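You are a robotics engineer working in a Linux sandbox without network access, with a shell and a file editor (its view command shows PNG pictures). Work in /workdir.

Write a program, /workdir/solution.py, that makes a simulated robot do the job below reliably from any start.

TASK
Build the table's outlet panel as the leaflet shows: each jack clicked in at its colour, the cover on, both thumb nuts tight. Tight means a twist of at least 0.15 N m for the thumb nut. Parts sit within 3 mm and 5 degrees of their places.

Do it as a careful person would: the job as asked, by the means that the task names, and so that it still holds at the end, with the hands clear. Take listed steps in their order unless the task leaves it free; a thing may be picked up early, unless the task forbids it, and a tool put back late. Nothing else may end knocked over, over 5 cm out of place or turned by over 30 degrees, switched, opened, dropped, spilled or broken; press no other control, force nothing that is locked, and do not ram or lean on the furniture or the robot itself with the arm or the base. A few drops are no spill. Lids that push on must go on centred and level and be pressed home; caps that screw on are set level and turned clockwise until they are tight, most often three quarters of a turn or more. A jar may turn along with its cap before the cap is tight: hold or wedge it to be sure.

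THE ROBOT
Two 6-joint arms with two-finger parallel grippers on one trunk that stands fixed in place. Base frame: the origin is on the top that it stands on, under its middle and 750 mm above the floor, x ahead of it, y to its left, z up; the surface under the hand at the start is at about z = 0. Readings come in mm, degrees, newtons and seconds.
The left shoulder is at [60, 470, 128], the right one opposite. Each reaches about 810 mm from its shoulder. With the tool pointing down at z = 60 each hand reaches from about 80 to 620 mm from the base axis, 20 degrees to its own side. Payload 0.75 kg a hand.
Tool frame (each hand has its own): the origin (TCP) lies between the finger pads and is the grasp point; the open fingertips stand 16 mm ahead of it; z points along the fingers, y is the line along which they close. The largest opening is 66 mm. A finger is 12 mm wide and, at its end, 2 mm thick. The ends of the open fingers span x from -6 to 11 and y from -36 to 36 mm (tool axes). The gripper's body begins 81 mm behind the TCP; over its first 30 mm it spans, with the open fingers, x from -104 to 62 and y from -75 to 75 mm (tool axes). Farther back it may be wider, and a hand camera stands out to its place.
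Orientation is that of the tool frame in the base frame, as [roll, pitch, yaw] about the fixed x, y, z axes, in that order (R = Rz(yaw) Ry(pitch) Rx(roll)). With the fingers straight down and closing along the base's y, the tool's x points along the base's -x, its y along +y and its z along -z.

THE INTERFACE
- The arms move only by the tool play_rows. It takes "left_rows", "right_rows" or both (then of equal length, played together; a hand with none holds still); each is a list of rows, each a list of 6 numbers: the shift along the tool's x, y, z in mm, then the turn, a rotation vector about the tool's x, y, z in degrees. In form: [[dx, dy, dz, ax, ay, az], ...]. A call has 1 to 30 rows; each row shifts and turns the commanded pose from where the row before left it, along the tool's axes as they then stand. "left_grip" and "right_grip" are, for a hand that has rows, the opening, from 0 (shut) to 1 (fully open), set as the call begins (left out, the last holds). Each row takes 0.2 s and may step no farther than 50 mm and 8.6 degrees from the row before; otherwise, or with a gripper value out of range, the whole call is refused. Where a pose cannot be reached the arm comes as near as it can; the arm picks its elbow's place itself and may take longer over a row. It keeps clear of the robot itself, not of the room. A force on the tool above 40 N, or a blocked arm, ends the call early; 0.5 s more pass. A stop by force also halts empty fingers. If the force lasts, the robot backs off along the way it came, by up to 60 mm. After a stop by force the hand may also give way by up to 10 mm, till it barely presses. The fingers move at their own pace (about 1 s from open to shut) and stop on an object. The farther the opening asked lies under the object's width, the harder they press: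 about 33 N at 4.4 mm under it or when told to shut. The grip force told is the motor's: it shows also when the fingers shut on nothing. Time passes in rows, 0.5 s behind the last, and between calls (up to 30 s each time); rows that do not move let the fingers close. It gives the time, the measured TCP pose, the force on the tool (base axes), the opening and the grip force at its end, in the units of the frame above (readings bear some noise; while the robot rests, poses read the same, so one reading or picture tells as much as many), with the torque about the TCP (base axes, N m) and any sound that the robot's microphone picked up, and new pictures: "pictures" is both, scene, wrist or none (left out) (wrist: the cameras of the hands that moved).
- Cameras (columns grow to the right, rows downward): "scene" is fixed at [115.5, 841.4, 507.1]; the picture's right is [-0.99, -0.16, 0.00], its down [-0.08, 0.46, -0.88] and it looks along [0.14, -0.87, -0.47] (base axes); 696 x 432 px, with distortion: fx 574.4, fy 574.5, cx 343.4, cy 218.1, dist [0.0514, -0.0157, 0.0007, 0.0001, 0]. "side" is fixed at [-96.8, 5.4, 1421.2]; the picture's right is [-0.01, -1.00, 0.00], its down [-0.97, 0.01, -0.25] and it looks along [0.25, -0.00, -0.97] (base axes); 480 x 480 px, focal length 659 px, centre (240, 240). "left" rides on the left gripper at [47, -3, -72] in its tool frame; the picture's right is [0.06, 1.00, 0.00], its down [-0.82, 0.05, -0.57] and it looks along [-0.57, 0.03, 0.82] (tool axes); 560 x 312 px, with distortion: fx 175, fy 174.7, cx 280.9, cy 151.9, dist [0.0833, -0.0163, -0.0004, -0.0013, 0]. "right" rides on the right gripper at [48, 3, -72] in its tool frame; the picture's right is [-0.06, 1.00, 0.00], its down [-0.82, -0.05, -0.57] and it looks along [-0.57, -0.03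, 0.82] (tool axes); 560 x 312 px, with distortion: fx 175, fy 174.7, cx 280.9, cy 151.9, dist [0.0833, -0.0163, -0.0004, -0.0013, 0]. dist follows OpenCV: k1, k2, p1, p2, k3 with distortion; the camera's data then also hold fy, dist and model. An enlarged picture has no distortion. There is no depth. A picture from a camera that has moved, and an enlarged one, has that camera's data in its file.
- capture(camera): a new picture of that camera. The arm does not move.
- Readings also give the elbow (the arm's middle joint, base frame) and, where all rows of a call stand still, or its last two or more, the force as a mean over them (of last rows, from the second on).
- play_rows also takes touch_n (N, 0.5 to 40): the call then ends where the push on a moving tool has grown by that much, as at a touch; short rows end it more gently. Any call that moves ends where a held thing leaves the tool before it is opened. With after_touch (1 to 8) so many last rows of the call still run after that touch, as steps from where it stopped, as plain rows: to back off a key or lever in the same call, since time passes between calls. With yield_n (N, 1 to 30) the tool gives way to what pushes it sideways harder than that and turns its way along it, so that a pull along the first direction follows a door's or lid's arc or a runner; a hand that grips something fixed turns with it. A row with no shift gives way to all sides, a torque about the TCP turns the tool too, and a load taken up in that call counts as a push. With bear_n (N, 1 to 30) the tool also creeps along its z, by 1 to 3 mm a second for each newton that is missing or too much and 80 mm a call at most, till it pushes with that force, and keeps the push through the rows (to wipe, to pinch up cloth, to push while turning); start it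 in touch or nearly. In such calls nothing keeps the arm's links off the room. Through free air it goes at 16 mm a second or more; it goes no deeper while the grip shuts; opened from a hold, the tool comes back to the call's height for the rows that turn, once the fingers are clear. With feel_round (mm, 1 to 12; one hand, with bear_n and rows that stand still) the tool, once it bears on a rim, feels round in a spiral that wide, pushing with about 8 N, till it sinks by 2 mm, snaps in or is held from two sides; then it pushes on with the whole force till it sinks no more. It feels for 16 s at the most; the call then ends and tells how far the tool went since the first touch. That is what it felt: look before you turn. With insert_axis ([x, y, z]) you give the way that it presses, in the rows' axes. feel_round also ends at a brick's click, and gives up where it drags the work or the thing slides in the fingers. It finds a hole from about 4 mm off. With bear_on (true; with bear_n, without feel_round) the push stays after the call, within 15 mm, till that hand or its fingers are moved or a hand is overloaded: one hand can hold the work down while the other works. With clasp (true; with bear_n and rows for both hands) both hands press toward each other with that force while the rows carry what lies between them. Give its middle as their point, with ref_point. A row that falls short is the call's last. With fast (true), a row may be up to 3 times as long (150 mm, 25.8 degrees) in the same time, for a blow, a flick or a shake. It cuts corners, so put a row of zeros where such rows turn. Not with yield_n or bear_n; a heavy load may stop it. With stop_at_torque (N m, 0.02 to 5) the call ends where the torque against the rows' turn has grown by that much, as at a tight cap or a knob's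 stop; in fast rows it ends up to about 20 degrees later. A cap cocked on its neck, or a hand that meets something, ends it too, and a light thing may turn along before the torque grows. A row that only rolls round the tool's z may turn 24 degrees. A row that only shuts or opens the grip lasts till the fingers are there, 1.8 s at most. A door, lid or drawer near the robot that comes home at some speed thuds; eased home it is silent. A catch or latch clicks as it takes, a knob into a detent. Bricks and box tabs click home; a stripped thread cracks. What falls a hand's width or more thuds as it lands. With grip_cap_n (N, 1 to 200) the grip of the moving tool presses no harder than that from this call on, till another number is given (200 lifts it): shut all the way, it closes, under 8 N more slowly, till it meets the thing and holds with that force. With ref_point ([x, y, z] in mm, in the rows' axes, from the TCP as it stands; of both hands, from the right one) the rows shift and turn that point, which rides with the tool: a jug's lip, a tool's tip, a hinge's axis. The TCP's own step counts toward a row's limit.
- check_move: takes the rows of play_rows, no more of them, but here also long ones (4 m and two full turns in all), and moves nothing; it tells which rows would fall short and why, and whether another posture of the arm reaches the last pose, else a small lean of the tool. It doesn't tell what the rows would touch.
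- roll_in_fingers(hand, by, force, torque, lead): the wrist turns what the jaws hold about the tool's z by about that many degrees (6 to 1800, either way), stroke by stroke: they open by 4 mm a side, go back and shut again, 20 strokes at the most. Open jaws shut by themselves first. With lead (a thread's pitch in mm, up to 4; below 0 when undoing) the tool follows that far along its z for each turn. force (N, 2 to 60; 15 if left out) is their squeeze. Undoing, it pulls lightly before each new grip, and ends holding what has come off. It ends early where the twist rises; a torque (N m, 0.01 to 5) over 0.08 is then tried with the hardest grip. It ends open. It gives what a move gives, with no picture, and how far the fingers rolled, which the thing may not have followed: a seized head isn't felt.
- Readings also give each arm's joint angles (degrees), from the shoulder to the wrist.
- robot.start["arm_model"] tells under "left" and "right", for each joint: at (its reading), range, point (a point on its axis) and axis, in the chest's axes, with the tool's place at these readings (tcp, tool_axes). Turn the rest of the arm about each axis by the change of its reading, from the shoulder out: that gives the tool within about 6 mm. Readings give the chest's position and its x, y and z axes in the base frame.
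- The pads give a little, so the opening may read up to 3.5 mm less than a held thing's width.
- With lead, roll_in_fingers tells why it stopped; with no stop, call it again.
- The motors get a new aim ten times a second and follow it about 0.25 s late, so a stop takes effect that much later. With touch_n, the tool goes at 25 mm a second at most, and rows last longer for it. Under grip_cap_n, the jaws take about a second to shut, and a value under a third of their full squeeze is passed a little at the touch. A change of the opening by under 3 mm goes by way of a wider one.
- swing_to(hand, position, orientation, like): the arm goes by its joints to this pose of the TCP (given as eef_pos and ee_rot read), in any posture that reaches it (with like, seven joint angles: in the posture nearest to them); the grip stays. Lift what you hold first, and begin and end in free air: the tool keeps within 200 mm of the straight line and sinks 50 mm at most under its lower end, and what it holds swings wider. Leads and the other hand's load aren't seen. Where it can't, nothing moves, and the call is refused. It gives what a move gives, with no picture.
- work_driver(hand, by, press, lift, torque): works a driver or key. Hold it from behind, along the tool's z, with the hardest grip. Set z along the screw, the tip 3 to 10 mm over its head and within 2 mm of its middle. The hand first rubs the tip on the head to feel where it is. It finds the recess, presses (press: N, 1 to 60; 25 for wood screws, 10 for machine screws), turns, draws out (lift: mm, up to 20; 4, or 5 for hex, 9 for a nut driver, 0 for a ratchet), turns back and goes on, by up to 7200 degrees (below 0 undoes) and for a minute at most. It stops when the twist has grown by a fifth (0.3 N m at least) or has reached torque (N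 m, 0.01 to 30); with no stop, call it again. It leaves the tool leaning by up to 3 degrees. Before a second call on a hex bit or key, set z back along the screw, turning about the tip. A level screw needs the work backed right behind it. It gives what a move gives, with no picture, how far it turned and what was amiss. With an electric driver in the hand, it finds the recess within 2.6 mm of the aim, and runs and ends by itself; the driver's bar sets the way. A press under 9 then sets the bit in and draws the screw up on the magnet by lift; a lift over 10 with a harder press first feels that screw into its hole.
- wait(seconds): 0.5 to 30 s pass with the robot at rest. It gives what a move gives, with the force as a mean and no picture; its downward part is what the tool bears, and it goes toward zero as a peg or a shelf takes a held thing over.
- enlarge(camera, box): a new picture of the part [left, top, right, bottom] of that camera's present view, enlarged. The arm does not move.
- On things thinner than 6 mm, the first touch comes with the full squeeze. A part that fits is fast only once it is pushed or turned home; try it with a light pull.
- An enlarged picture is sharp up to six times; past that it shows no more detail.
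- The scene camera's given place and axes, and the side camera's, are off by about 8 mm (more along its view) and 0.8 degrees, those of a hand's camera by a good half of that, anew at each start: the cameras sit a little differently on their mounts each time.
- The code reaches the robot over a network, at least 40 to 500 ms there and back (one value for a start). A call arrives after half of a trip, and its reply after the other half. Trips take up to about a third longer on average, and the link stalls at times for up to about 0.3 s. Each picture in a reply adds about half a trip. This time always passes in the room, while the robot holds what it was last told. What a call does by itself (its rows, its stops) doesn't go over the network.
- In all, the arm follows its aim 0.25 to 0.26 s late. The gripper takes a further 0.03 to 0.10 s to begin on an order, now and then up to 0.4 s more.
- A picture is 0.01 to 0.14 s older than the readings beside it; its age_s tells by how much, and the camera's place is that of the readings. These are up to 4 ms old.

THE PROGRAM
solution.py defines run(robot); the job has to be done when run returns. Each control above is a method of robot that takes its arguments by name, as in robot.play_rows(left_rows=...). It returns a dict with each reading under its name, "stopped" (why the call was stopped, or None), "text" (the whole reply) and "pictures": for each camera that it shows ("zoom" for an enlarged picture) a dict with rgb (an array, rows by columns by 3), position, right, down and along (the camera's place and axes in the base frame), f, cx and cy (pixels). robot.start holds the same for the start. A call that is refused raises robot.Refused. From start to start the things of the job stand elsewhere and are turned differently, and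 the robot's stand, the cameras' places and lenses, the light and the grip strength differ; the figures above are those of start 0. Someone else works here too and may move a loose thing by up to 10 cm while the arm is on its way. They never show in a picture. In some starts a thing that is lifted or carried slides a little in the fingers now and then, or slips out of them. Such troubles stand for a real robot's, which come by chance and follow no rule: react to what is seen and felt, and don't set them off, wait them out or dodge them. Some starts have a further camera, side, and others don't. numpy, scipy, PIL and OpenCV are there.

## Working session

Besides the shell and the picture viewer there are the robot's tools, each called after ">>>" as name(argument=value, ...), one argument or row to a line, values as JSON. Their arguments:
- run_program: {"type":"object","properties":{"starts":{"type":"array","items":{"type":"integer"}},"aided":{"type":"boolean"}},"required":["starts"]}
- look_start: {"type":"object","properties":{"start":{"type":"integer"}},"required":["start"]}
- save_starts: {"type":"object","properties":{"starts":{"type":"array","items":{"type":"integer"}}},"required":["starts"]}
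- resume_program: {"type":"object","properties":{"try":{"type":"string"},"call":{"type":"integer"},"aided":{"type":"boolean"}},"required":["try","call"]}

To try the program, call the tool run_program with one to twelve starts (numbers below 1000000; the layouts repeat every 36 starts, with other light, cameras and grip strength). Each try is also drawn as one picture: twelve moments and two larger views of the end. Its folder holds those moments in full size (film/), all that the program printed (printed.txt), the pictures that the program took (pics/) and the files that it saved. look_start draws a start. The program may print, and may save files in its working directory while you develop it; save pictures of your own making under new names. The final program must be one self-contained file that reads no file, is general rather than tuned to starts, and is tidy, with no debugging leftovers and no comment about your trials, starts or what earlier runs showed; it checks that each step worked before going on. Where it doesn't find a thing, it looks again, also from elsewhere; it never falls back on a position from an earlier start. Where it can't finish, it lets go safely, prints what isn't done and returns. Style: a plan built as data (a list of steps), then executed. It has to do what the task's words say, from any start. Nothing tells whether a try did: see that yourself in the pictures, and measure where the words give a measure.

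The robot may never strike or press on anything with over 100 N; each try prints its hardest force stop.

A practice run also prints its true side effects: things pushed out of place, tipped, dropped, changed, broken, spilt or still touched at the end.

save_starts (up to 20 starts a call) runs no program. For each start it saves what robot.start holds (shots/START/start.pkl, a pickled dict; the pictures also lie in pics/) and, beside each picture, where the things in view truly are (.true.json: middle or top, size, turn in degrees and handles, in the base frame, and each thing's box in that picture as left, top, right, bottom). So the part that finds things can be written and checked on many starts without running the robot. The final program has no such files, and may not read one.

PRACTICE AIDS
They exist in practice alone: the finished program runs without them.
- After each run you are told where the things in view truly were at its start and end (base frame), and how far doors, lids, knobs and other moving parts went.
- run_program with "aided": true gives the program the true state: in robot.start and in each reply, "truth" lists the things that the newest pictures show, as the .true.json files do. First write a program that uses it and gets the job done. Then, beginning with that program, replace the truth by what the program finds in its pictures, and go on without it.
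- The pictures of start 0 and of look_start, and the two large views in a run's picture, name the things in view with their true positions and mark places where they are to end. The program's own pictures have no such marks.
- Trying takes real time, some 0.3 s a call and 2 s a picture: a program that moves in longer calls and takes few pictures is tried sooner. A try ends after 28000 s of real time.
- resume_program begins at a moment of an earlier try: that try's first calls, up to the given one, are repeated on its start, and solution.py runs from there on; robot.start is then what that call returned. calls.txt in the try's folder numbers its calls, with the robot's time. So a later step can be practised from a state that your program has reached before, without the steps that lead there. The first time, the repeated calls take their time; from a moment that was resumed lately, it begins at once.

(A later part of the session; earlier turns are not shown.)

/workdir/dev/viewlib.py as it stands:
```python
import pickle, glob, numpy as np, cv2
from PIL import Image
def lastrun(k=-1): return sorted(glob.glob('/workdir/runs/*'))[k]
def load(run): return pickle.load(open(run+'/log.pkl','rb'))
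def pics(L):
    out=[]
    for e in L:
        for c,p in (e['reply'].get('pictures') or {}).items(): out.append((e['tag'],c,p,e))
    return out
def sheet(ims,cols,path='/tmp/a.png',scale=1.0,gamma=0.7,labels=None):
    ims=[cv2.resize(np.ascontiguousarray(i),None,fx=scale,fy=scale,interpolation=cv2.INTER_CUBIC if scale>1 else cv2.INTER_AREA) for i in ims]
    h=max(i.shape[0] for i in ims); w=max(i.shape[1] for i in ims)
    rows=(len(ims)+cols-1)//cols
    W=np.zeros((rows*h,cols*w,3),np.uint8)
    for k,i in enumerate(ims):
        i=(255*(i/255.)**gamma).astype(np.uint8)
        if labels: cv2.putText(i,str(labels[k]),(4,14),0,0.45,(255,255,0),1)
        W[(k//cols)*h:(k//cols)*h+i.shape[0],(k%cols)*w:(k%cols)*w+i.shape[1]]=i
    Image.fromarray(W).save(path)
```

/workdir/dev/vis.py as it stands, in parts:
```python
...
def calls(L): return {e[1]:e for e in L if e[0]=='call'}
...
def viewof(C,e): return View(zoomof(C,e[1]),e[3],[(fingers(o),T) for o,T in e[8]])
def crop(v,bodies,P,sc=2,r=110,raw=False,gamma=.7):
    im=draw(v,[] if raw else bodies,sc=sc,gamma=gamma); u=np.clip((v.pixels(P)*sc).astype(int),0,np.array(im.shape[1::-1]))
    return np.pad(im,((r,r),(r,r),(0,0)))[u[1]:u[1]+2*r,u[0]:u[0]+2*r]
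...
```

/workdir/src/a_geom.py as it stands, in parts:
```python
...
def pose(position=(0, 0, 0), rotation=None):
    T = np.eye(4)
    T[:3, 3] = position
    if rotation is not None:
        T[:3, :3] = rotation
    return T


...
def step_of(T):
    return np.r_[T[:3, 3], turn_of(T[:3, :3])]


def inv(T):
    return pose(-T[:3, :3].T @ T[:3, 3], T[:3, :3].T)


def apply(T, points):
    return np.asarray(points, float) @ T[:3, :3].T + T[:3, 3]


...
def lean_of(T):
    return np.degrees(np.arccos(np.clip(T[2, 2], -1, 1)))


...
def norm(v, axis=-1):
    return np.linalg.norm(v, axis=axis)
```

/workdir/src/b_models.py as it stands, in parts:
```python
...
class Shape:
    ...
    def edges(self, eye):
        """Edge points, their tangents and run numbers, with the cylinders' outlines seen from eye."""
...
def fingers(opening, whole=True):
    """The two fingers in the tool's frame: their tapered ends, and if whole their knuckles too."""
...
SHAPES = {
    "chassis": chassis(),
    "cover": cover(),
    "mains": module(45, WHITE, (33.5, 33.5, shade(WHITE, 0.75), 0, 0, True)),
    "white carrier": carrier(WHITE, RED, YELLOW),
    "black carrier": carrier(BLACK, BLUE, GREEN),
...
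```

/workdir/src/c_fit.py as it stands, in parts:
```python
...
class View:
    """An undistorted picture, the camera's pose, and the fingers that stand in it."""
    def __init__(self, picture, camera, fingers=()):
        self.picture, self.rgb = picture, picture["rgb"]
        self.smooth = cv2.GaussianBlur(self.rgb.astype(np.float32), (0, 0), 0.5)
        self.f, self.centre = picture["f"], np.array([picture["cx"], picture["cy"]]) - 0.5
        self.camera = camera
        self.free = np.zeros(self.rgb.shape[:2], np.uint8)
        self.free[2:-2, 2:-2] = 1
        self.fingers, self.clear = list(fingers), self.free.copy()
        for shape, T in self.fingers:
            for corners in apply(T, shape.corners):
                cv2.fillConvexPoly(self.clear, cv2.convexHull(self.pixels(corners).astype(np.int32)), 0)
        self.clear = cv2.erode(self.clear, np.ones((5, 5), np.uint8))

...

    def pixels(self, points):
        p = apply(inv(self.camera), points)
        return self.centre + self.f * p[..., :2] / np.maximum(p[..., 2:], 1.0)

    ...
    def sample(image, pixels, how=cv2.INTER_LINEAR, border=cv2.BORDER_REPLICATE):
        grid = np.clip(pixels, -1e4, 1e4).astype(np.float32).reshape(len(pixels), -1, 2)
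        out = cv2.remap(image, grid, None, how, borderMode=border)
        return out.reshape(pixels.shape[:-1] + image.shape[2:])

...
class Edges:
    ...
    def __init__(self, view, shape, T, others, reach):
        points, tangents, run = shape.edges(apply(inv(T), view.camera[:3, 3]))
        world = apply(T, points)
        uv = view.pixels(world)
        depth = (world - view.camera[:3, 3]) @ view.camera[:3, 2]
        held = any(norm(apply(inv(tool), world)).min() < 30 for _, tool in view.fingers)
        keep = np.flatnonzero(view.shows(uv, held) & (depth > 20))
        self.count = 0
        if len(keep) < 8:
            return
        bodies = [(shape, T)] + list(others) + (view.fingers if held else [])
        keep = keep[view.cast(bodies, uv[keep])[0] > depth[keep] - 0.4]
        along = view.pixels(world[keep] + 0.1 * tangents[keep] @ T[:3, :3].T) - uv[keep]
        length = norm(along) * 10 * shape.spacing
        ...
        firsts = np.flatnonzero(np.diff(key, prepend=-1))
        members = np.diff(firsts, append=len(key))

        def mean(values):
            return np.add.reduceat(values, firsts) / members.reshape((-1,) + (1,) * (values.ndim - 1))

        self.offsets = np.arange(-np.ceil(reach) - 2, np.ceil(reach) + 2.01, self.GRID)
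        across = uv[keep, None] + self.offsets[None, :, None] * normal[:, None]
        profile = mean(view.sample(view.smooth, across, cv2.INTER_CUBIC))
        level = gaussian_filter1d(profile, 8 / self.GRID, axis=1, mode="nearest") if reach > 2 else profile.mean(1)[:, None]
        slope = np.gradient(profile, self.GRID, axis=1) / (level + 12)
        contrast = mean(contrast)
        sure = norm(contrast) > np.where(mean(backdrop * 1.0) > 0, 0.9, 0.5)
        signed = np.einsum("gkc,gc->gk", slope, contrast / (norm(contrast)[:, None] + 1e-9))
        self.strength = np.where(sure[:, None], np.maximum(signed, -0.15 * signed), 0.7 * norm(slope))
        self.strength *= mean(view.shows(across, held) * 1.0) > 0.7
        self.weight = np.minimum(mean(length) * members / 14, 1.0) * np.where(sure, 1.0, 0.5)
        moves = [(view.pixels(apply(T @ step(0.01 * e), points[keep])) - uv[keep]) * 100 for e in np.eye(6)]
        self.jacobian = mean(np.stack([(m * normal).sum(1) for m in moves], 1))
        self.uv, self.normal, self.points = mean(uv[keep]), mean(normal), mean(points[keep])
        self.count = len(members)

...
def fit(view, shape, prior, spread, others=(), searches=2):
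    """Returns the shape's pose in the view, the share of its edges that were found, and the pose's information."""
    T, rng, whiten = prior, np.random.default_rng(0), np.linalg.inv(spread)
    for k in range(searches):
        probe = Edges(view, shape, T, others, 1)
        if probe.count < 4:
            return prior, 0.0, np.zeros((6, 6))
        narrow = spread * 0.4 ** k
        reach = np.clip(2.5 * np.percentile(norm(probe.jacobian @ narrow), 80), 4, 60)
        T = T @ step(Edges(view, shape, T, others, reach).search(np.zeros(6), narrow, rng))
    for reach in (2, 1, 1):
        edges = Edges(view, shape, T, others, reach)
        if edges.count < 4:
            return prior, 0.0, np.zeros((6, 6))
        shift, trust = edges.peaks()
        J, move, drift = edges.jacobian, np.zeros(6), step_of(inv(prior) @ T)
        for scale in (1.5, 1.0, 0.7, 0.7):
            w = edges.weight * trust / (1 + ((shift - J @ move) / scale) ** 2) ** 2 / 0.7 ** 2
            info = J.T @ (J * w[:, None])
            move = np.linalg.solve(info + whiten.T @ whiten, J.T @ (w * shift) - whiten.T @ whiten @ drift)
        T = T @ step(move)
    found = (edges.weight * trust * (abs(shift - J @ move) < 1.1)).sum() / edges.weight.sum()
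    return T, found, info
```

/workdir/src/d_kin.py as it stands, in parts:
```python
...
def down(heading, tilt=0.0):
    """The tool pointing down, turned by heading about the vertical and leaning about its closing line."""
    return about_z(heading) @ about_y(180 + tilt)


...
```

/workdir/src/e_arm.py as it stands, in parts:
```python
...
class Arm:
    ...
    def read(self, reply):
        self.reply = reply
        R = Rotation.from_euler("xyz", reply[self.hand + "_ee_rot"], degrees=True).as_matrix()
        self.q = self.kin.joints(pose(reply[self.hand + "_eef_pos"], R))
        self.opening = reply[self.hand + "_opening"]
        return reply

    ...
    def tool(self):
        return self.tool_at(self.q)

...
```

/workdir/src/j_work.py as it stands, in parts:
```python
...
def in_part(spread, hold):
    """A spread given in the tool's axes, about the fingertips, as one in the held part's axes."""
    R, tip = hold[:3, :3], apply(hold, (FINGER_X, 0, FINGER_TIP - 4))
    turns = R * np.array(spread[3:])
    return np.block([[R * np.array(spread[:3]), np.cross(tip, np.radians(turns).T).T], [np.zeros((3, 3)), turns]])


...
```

View /tmp/a.png

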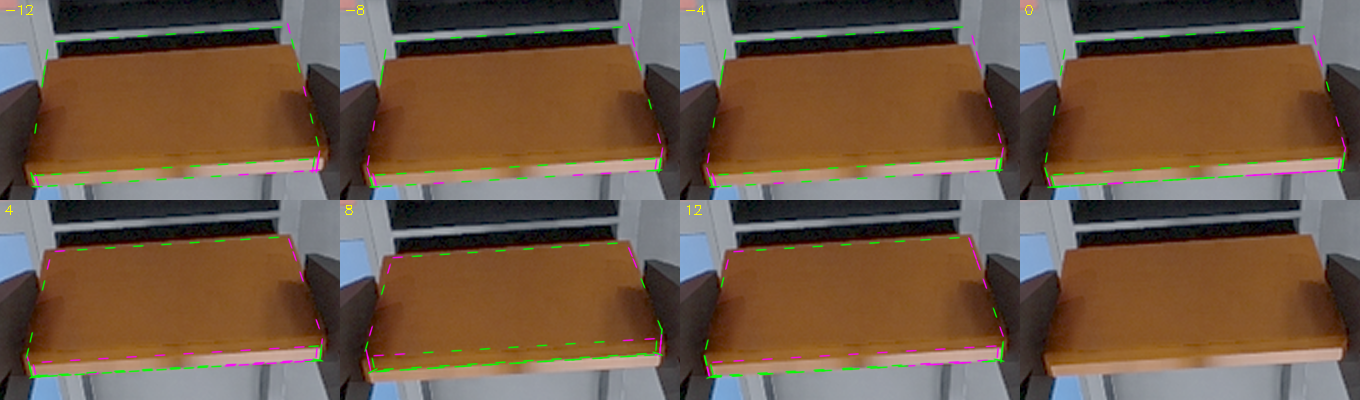

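```bash
cd /workdir && python3 - <<'E'
s=open('/workdir/src/c_fit.py').read()
a=s.index("        profile = mean(view.sample("); b=s.index("        self.strength *= mean(")
s=s[:a]+'''        contrast, backdrop = mean(contrast), mean(backdrop * 1.0) > 0
        sure = norm(contrast) > np.where(backdrop, np.inf if held else 0.9, 0.5)
        self.strength = np.inf
        for layer in view.layers:
            profile = mean(view.sample(layer, across, cv2.INTER_CUBIC))
            level = gaussian_filter1d(profile, 8 / self.GRID, axis=1, mode="nearest") if reach > 2 else profile.mean(1)[:, None]
            slope = np.gradient(profile, self.GRID, axis=1) / (level + 12)
            signed = np.einsum("gkc,gc->gk", slope, contrast / (norm(contrast)[:, None] + 1e-9))
            strength = np.where(sure[:, None], np.maximum(signed, -0.15 * signed), 0.7 * norm(slope))
            self.strength = np.minimum(self.strength, strength)
'''+s[b:]
s=s.replace("np.where(sure, 1.0, 0.5)\n","np.where(sure | (backdrop & held), 1.0, 0.5)\n        self.pixels_per_mm = view.f / np.median(depth[keep])\n")
s=s.replace("        self.f, self.centre =","        self.layers = [self.smooth]\n        self.f, self.centre =")
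s=s.replace("(abs(shift - J @ move) < 1.1))","(abs(shift - J @ move) < max(1.1, 0.45 * edges.pixels_per_mm)))")
s=s.replace("held = any(norm(apply(inv(tool), world)).min() < 30 for _, tool in view.fingers)","held = len(view.layers) > 1")
s=s.replace('''    def pixels(self, points):''','''    def together_with(self, other):
        """A view with only the edges that both show at the same place: those of a thing in the fingers."""
        both = View(self.picture, self.camera, self.fingers)
        both.layers.append(other.smooth)
        return both

    def pixels(self, points):''',1)
open('/workdir/src/c_fit.py','w').write(s)
E
cd dev; cat > t33.py <<'E'
from vis import *
import sys
ims=[];labs=[]
for run in sorted(glob.glob('/workdir/runs/012*')):
    L=load(run); C=calls(L); grasps_=[]; last=None
    for e in L:
        if e[0]=='call' and any(e[3].get(h+'_grip')==0 for h in('left','right')): grasps_.append([])
        if e[0]=='fit' and e[9]==0 and grasps_: grasps_[-1].append(e)
    for g in grasps_:
        if len(g)<2: continue
        a,b=g[:2]; sh=SHAPES[a[2]]; hold=inv(a[4])@a[8][0][1]; v=viewof(C,b).together_with(viewof(C,a)); tool=b[8][0][1]; pr=tool@inv(hold)
        T,f,_=fit(v,sh,pr,in_part((.5,.25,.6,.4,.4,.3),hold),(),0); T2,f2,_=fit(v,sh,pr,in_part((3,.4,3,.6,5,.6),hold),(),3)
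        np.set_printoptions(precision=1)
        print(run[-2:],b[1],'%-8s tilt %3.0f'%(a[2][:8],step_of(inv(pose((0,0,0),down(0)))@pose((0,0,0),hold[:3,:3]))[4] if 0 else lean_of(hold)-180),'%.2f'%f,step_of(inv(pr)@T)[[0,1,2,3,4]],'%.2f'%f2,step_of(inv(pr)@T2)[[0,1,2,3,4]])
        ims.append(crop(v,[(sh,T2)],apply(T2,(0,0,sh.size[2]/2)),1,110,gamma=.6)); labs.append('%s %d'%(run[-2:],b[1]))
sheet(ims,6,gamma=1,labels=labs)
E
python3 t33.py
```

```text
t0 172 mains    tilt  -0 0.70 [ 0.   0.1  0.2  0.  -0.3] 0.80 [-0.1  0.2  1.  -0.4 -0.5]
t0 198 mains    tilt  -0 0.70 [-0.5  0.1  0.2 -0.   0.7] 0.83 [-0.8  0.2  1.4 -0.4  0.5]
t0 226 fuse     tilt  -5 0.85 [-0.6 -0.2  1.3 -0.1  0.3] 0.85 [-0.5 -0.2  1.6 -0.4  0.6]
t0 252 charger  tilt -10 0.88 [-0.1  0.1  0.5  0.1  0.3] 0.89 [-0.1  0.2  0.5  0.1  0.3]
t0 276 video    tilt -15 0.96 [-1.1  0.   0.8 -0.2  0. ] 0.96 [-1.1 -0.1  0.9 -0.5  0. ]
t0 309 white ca tilt -25 0.98 [-0.2 -0.2  0.3 -0.3  0.1] 0.98 [-0.4 -0.3  0.3 -0.4  0.3]
t0 338 black ca tilt -15 0.44 [-0.1 -0.4  0.3 -0.   0.1] 0.83 [-0.  -0.   2.4 -0.2 -0.1]
t0 360 red jack tilt  -0 0.62 [-0.5  0.2  0.2  0.1  0.4] 0.99 [-2.7 -0.   5.6  0.1  1.1]
t0 392 yellow j tilt  -0 0.71 [ 0.1 -0.1  0.3 -0.   0. ] 0.96 [-0.9 -0.2  3.3 -0.2 -0.6]
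t0 428 blue jac tilt  -0 0.96 [ 0.5 -0.1  0.9 -0.  -0.1] 0.92 [ 0.1 -0.1  2.   0.1 -0.9]
11 231 white ca tilt -30 0.96 [-0.6  0.3  0.9  0.3  0.4] 0.95 [-0.6  0.3  0.9  0.4  0.4]
13 142 barrier  tilt -10 0.78 [ 0.1 -0.   0.1 -0.3  0.1] 0.90 [ 3.  -0.3  2.5 -0.2 -5.2]
13 167 mains    tilt -15 0.98 [-0.6 -0.1  0.5  0.   0.2] 0.98 [-1.2 -0.1  0.6 -0.2  1.2]
13 186 mains    tilt -10 0.97 [ 0.3  0.   1.6 -0.1  0.2] 0.98 [ 0.4  0.   1.9 -0.   0.2]
13 211 fuse     tilt -30 0.97 [ 0.1  0.  -0.7  0.   0. ] 0.99 [ 0.8 -0.1 -1.  -0.1 -1.3]
13 254 charger  tilt  -0 0.91 [ 0.4  0.1  1.  -0.2 -0.3] 0.91 [ 0.4  0.1  1.2 -0.2 -0.4]
16 238 cover    tilt  -5 0.63 [-0.   0.2  0.6  0.4 -0. ] 0.75 [-0.   0.7  0.6  2.3  0.1]
t3 257 black ca tilt  -0 0.90 [ 0.1 -0.2  1.  -0.3 -0. ] 0.91 [ 0.3 -0.2  1.1 -0.4 -0.3]
t4 240 end bloc tilt  -0 0.82 [ 0.3  0.1  0.7 -0.1  0.4] 0.88 [ 0.  -0.1  1.6  0.   0.2]
t4 264 end bloc tilt -30 0.92 [ 1.1  0.1 -0.4 -0.   0.1] 0.92 [ 1.4  0.2 -0.5  0.1 -0.5]
t4 296 cover    tilt  -0 0.78 [ 0.1 -0.5 -0.1 -0.8 -0.3] 0.85 [ 0.2 -0.6 -0.5 -1.5 -0.8]
```

View /tmp/a.png

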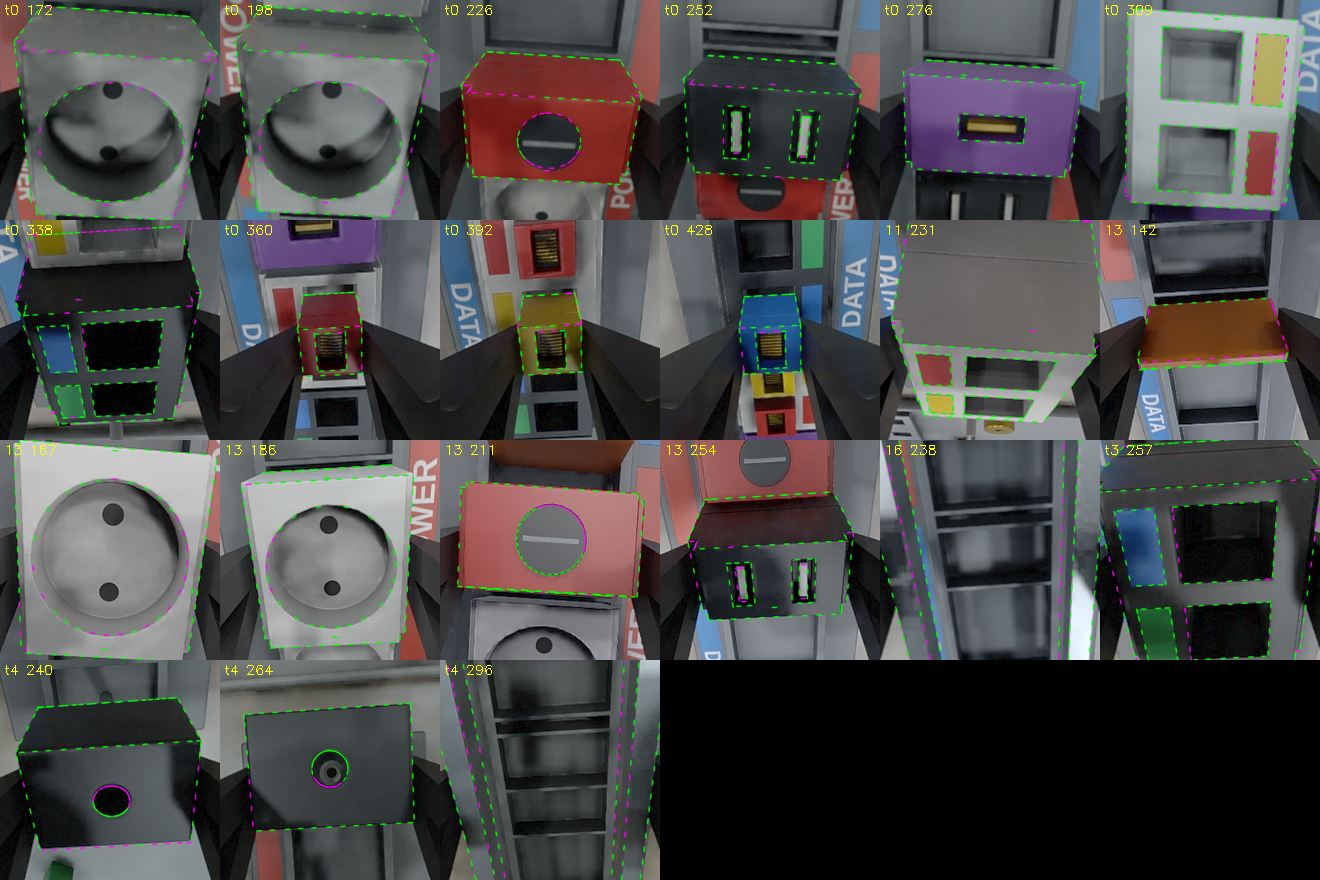

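```bash
cd /workdir && wc -l src/* dev/*.py && cat src/a_geom.py src/b_models.py
```

```text
    68 src/a_geom.py
   177 src/b_models.py
   184 src/c_fit.py
    55 src/d_kin.py
   176 src/e_arm.py
   129 src/f_calib.py
   172 src/g_find.py
   114 src/h_plan.py
   106 src/i_look.py
   178 src/j_work.py
    42 dev/data.py
    22 dev/e1.py
    28 dev/e2.py
    32 dev/e3.py
    18 dev/e4.py
    19 dev/e5.py
    26 dev/e6.py
    15 dev/e7.py
    50 dev/e8.py
    39 dev/explib.py
    42 dev/logger.py
    25 dev/m1.py
    16 dev/t1.py
    31 dev/t10.py
    16 dev/t11.py
     5 dev/t12.py
    20 dev/t13.py
    36 dev/t14.py
    11 dev/t15.py
    13 dev/t16.py
     5 dev/t17.py
    26 dev/t18.py
     8 dev/t19.py
    40 dev/t2.py
     3 dev/t20.py
    18 dev/t21.py
     8 dev/t22.py
    13 dev/t23.py
    15 dev/t24.py
     9 dev/t25.py
    23 dev/t26.py
    20 dev/t27.py
    23 dev/t28.py
    10 dev/t29.py
    32 dev/t3.py
    11 dev/t30.py
     6 dev/t31.py
    11 dev/t32.py
    16 dev/t33.py
    26 dev/t4.py
    28 dev/t5.py
    37 dev/t6.py
    28 dev/t7.py
    43 dev/t8.py
    14 dev/t9.py
    19 dev/viewlib.py
    80 dev/vis.py
  2437 total
from collections import namedtuple
from functools import cached_property

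import cv2
import numpy as np
from scipy.ndimage import gaussian_filter1d
from scipy.optimize import least_squares
from scipy.spatial.transform import Rotation


# ---------------------------------------------------------------- poses (mm, degrees)

def pose(position=(0, 0, 0), rotation=None):
    T = np.eye(4)
    T[:3, 3] = position
    if rotation is not None:
        T[:3, :3] = rotation
    return T


def turn(vector):
    return cv2.Rodrigues(np.radians(np.asarray(vector, float)))[0]


def turn_of(R):
    return Rotation.from_matrix(R).as_rotvec(degrees=True)


def step(six):
    return pose(six[:3], turn(six[3:]))


def step_of(T):
    return np.r_[T[:3, 3], turn_of(T[:3, :3])]


def inv(T):
    return pose(-T[:3, :3].T @ T[:3, 3], T[:3, :3].T)


def apply(T, points):
    return np.asarray(points, float) @ T[:3, :3].T + T[:3, 3]


def flat(x, y, z, yaw=0.0):
    return pose((x, y, z), turn((0, 0, yaw)))


def yaw_of(T):
    return np.degrees(np.arctan2(T[1, 0], T[0, 0]))


def lean_of(T):
    return np.degrees(np.arccos(np.clip(T[2, 2], -1, 1)))


def wrap(angle, period=360.0):
    return (angle + period / 2) % period - period / 2


def raised(T, height):
    return pose((0, 0, height)) @ T


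def norm(v, axis=-1):
    return np.linalg.norm(v, axis=axis)


# ---------------------------------------------------------------- shapes of the parts
# A part's origin is the middle of its foot; x runs along the panel, y across it, z up.

WHITE, GREY, BLACK, DARK = (200, 200, 195), (150, 153, 155), (42, 44, 48), (10, 10, 10)
RED, YELLOW, BLUE, GREEN = (165, 48, 44), (185, 158, 42), (48, 85, 150), (42, 120, 58)
PURPLE, ORANGE, BRASS = (105, 60, 140), (170, 90, 35), (185, 150, 55)
STEEL, ALUMINIUM, SLATE, TABLE = (150, 152, 155), (185, 192, 200), (85, 90, 95), (125, 122, 115)


def shade(colour, factor):
    return tuple(factor * c for c in colour)


def box(size_x, size_y, z0, z1, colour, x=0.0, y=0.0, disc=False, top=None):
    """A box, an upright cylinder, or a taper whose top is given as (size_x, size_y, x, y)."""
    def ring(sx, sy, mx, my, z):
        return [(mx + i * sx / 2, my + j * sy / 2, z) for i, j in ((-1, -1), (1, -1), (1, 1), (-1, 1))]
    return ring(size_x, size_y, x, y, z0) + ring(*(top or (size_x, size_y, x, y)), z1), colour, disc


def patch(size_x, size_y, z, colour, x=0.0, y=0.0, disc=False):
    return box(size_x, size_y, z, z + 0.02, colour, x, y, disc)


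class Shape:
    """Convex solids, with points along their edges."""

    def __init__(self, solids, spacing=1.0):
        self.corners, self.colour, self.disc = (np.array([s[i] for s in solids]) for i in range(3))
        self.lo, self.hi = self.corners.min(1), self.corners.max(1)
        self.size = self.hi.max(0) - self.lo.min(0)
        self.main_colour = self.colour[(self.hi - self.lo).prod(1).argmax()]
        faces = self.corners[:, [(0, 1, 4), (1, 2, 5), (2, 3, 6), (3, 0, 7), (0, 2, 1), (4, 5, 6)]]
        self.normals = np.cross(faces[:, :, 1] - faces[:, :, 0], faces[:, :, 2] - faces[:, :, 0])
        self.normals /= norm(self.normals)[..., None]
        self.levels = (self.normals * faces[:, :, 0]).sum(-1)
        self.spacing = spacing
        runs = [run for k in range(len(solids)) for run in self._runs(k)]
        self.points, self.tangents = (np.concatenate([r[i] for r in runs]) for i in (0, 1))
        self.run = np.concatenate([np.full(len(r[0]), i) for i, r in enumerate(runs)])

    def _line(self, a, b):
        n = max(1, int(norm(b - a) / self.spacing + 0.37))
        return a + np.outer((np.arange(n) + 0.5) / n, b - a), np.tile((b - a) / norm(b - a), (n, 1))

    def _runs(self, k):
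        corners, lo, hi = self.corners[k], self.lo[k], self.hi[k]
        solid = hi[2] - lo[2] > 0.1
        for first in (4, 0) if solid else (4,):
            if self.disc[k]:
                for a in np.linspace(0, 2 * np.pi, 48, endpoint=False).reshape(16, 3):
                    c, s = np.cos(a), np.sin(a)
                    yield (corners[first:first + 4].mean(0) + np.c_[c, s, 0 * a] * (hi[0] - lo[0]) / 2,
                           np.c_[-s, c, 0 * a])
                continue
            for i in range(4):
                yield self._line(corners[first + i], corners[first + (i + 1) % 4])
                if first == 0:
                    yield self._line(corners[i], corners[i + 4])

    def edges(self, eye):
        """Edge points, their tangents and run numbers, with the cylinders' outlines seen from eye."""
        parts = [(self.points, self.tangents, self.run)]
        for k in np.flatnonzero(self.disc & (self.hi[:, 2] - self.lo[:, 2] > 3)):
            mid, r = (self.lo[k] + self.hi[k])[:2] / 2, (self.hi[k, 0] - self.lo[k, 0]) / 2
            away = eye[:2] - mid
            if norm(away) > 1.5 * r:
                for sign in (-1, 1):
                    a = np.arctan2(away[1], away[0]) + sign * np.arccos(r / norm(away))
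                    foot = mid + r * np.array([np.cos(a), np.sin(a)])
                    p, t = self._line(np.r_[foot, self.lo[k, 2]], np.r_[foot, self.hi[k, 2]])
                    parts.append((p, t, np.full(len(p), self.run[-1] + len(parts))))
        return (np.concatenate([p[i] for p in parts]) for i in range(3))

    def cast(self, eye, rays, up):
        """For each ray: how far it is to the first surface, and the colour expected there under light from above."""
        slope = (self.normals.transpose(1, 0, 2) @ rays.T).astype(np.float32) + 1e-9
        t = (self.levels - self.normals @ eye).T[..., None].astype(np.float32) / slope
        near, far = np.where(slope < 0, t, -np.inf), np.where(slope > 0, t, np.inf)
        for k in np.flatnonzero(self.disc):
            off = eye[:2] - (self.lo[k] + self.hi[k])[:2] / 2
            a, b = (rays[:, :2] ** 2).sum(1), rays[:, :2] @ off
            root = b ** 2 - a * (off @ off - ((self.hi[k, 0] - self.lo[k, 0]) / 2) ** 2)
            half = np.sqrt(np.maximum(root, 0))
            near[:4, k], far[:4, k] = np.where(root > 0, (-b - half) / a, np.inf), (half - b) / a
        enter = near.max(0)
        enter[(enter > far.min(0)) | (enter < 0)] = np.inf
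        first, each = enter.argmin(0), np.arange(len(rays))
        lit = self.normals[first, near[:, first, each].argmax(0)] @ up > 0.8
        return enter[first, each], self.colour[first] * np.where(lit, 1.0, 0.55)[:, None]


MODULE_TOP, SHOULDER, BAY_FLOOR, BAY_TOP, STUD_TOP = 36.5, 32.0, 8.0, 19.7, 54.0
FINGER_TIP, FINGER_X = 16.0, 3.5
STUD_X, PORT_X, PORT_Y = 168.45, 11.0, 2.95


def block(size_x, size_y, height, colour):
    """A box with a chamfered foot."""
    return [box(size_x - 2, size_y - 2, 0, 1, shade(colour, 0.6), top=(size_x, size_y, 0, 0)),
            box(size_x, size_y, 1, height, colour)]


def module(width, colour, *marks):
    return Shape(block(width, 42, SHOULDER, colour) + [box(width, 37.2, SHOULDER, MODULE_TOP, colour)]
                 + [patch(sx, sy, MODULE_TOP + 0.01 * k, *rest) for k, (sx, sy, *rest) in enumerate(marks)])


def carrier(colour, left, right):
    ports = [(16.2, 18.3, shade(colour, 0.45), x, PORT_Y) for x in (-PORT_X, PORT_X)]
    return module(45, colour, *ports, (16, 7, left, -PORT_X, -12.9), (16, 7, right, PORT_X, -12.9))


def jack(colour):
    return Shape(block(15, 17, 26, colour) + [patch(11.9, 8.3, 26, tuple(0.25 * np.array(colour) + (25, 22, 8)))], 0.7)


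def chassis():
    ribs = [box(1.4, 43.3, BAY_FLOOR, BAY_TOP, SLATE, x)
            for x in (-100.7, -53.15, -28.15, -3.18, 3.18, 28.15, 75.65, 123.15)]
    solids = [box(374.5, 91.6, 0, BAY_FLOOR + 0.4, shade(SLATE, 0.85))] + ribs
    for s, colour in ((-1, (190, 75, 70)), (1, (60, 120, 185))):
        solids += [box(374.6, 3.85, BAY_FLOOR, BAY_TOP, SLATE, 0, s * 23.575),
                   box(5.5, 43.3, BAY_FLOOR, BAY_TOP, SLATE, s * 150.15),
                   box(3.5, 43.3, BAY_FLOOR, BAY_TOP, SLATE, s * 185.55),
                   box(4.7, 4.7, BAY_FLOOR, STUD_TOP + 0.4, STEEL, s * STUD_X, disc=True),
                   patch(146.1, 12, BAY_FLOOR + 0.45, colour, s * 77.15, -35.93)]
    return Shape(solids, 2.0)


def cover():
    solids = []
    for s in (-1, 1):
        solids += [box(374.5, 5.9, 20, 24, ALUMINIUM, 0, s * 22.3),
                   box(374.5, 3.6, 0, 20, ALUMINIUM, 0, s * 23.45),
                   box(38.8, 38.7, 20, 24, ALUMINIUM, s * 167.85),
                   box(3.3, 43.3, 0, 20, ALUMINIUM, s * 185.6),
                   patch(7.5, 7.5, 24, shade(ALUMINIUM, 0.3), s * STUD_X, disc=True)]
    return Shape(solids, 2.0)


def fingers(opening, whole=True):
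    """The two fingers in the tool's frame: their tapered ends, and if whole their knuckles too."""
    solids = []
    for s in (-1, 1):
        solids.append(box(28.9, 13.3, -24, FINGER_TIP, DARK, FINGER_X, s * (opening / 2 + 8.85),
                          top=(10.2, 1.2, FINGER_X, s * (opening / 2 + 0.6))))
        if whole:
            solids.append(box(46, 20, -55, -24, DARK, FINGER_X, s * (opening / 2 + 13),
                              top=(32, 18, FINGER_X, s * (opening / 2 + 11))))
    shape = Shape(solids)
    ends = shape.points[:, 2] > -19.5
    shape.points, shape.tangents, shape.run = shape.points[ends], shape.tangents[ends], shape.run[ends]
    return shape


HOLDER = Shape([box(23, 54, 0, 9.45, TABLE)])
SHAPES = {
    "chassis": chassis(),
    "cover": cover(),
    "mains": module(45, WHITE, (33.5, 33.5, shade(WHITE, 0.75), 0, 0, True)),
    "white carrier": carrier(WHITE, RED, YELLOW),
    "black carrier": carrier(BLACK, BLUE, GREEN),
    "fuse": module(22.4, RED, (15, 15, shade(SLATE, 0.7), 0, 0, True)),
    "video": module(22.4, PURPLE, (6.3, 15.4, DARK)),
    "end block": Shape(block(29.8, 41.8, 32, BLACK) + [patch(9.2, 9.2, 32, DARK, disc=True)]),
    "charger": module(22.4, BLACK, *[(13.5, 6.1, DARK, 0, y) for y in (-8.1, 8.1)],
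                      *[(10.5, 2.2, GREY, 0, y) for y in (-8.1, 8.1)]),
    "barrier": Shape([box(4, 41.8, 0.4, 9.5, ORANGE), box(4, 41.8, 9.5, 31.2, ORANGE),
                      box(4, 41.8, 31.2, 32, ORANGE, top=(2.4, 40.2, 0, 0))]),
    "nut": Shape([box(24.1, 24.1, 0, 11, BRASS, disc=True), patch(7, 7, 11, (30, 25, 15), disc=True)]),
    "red jack": jack(RED),
    "yellow jack": jack(YELLOW),
    "blue jack": jack(BLUE),
    "green jack": jack(GREEN),
    "blank": module(22.4, GREY),
}
```

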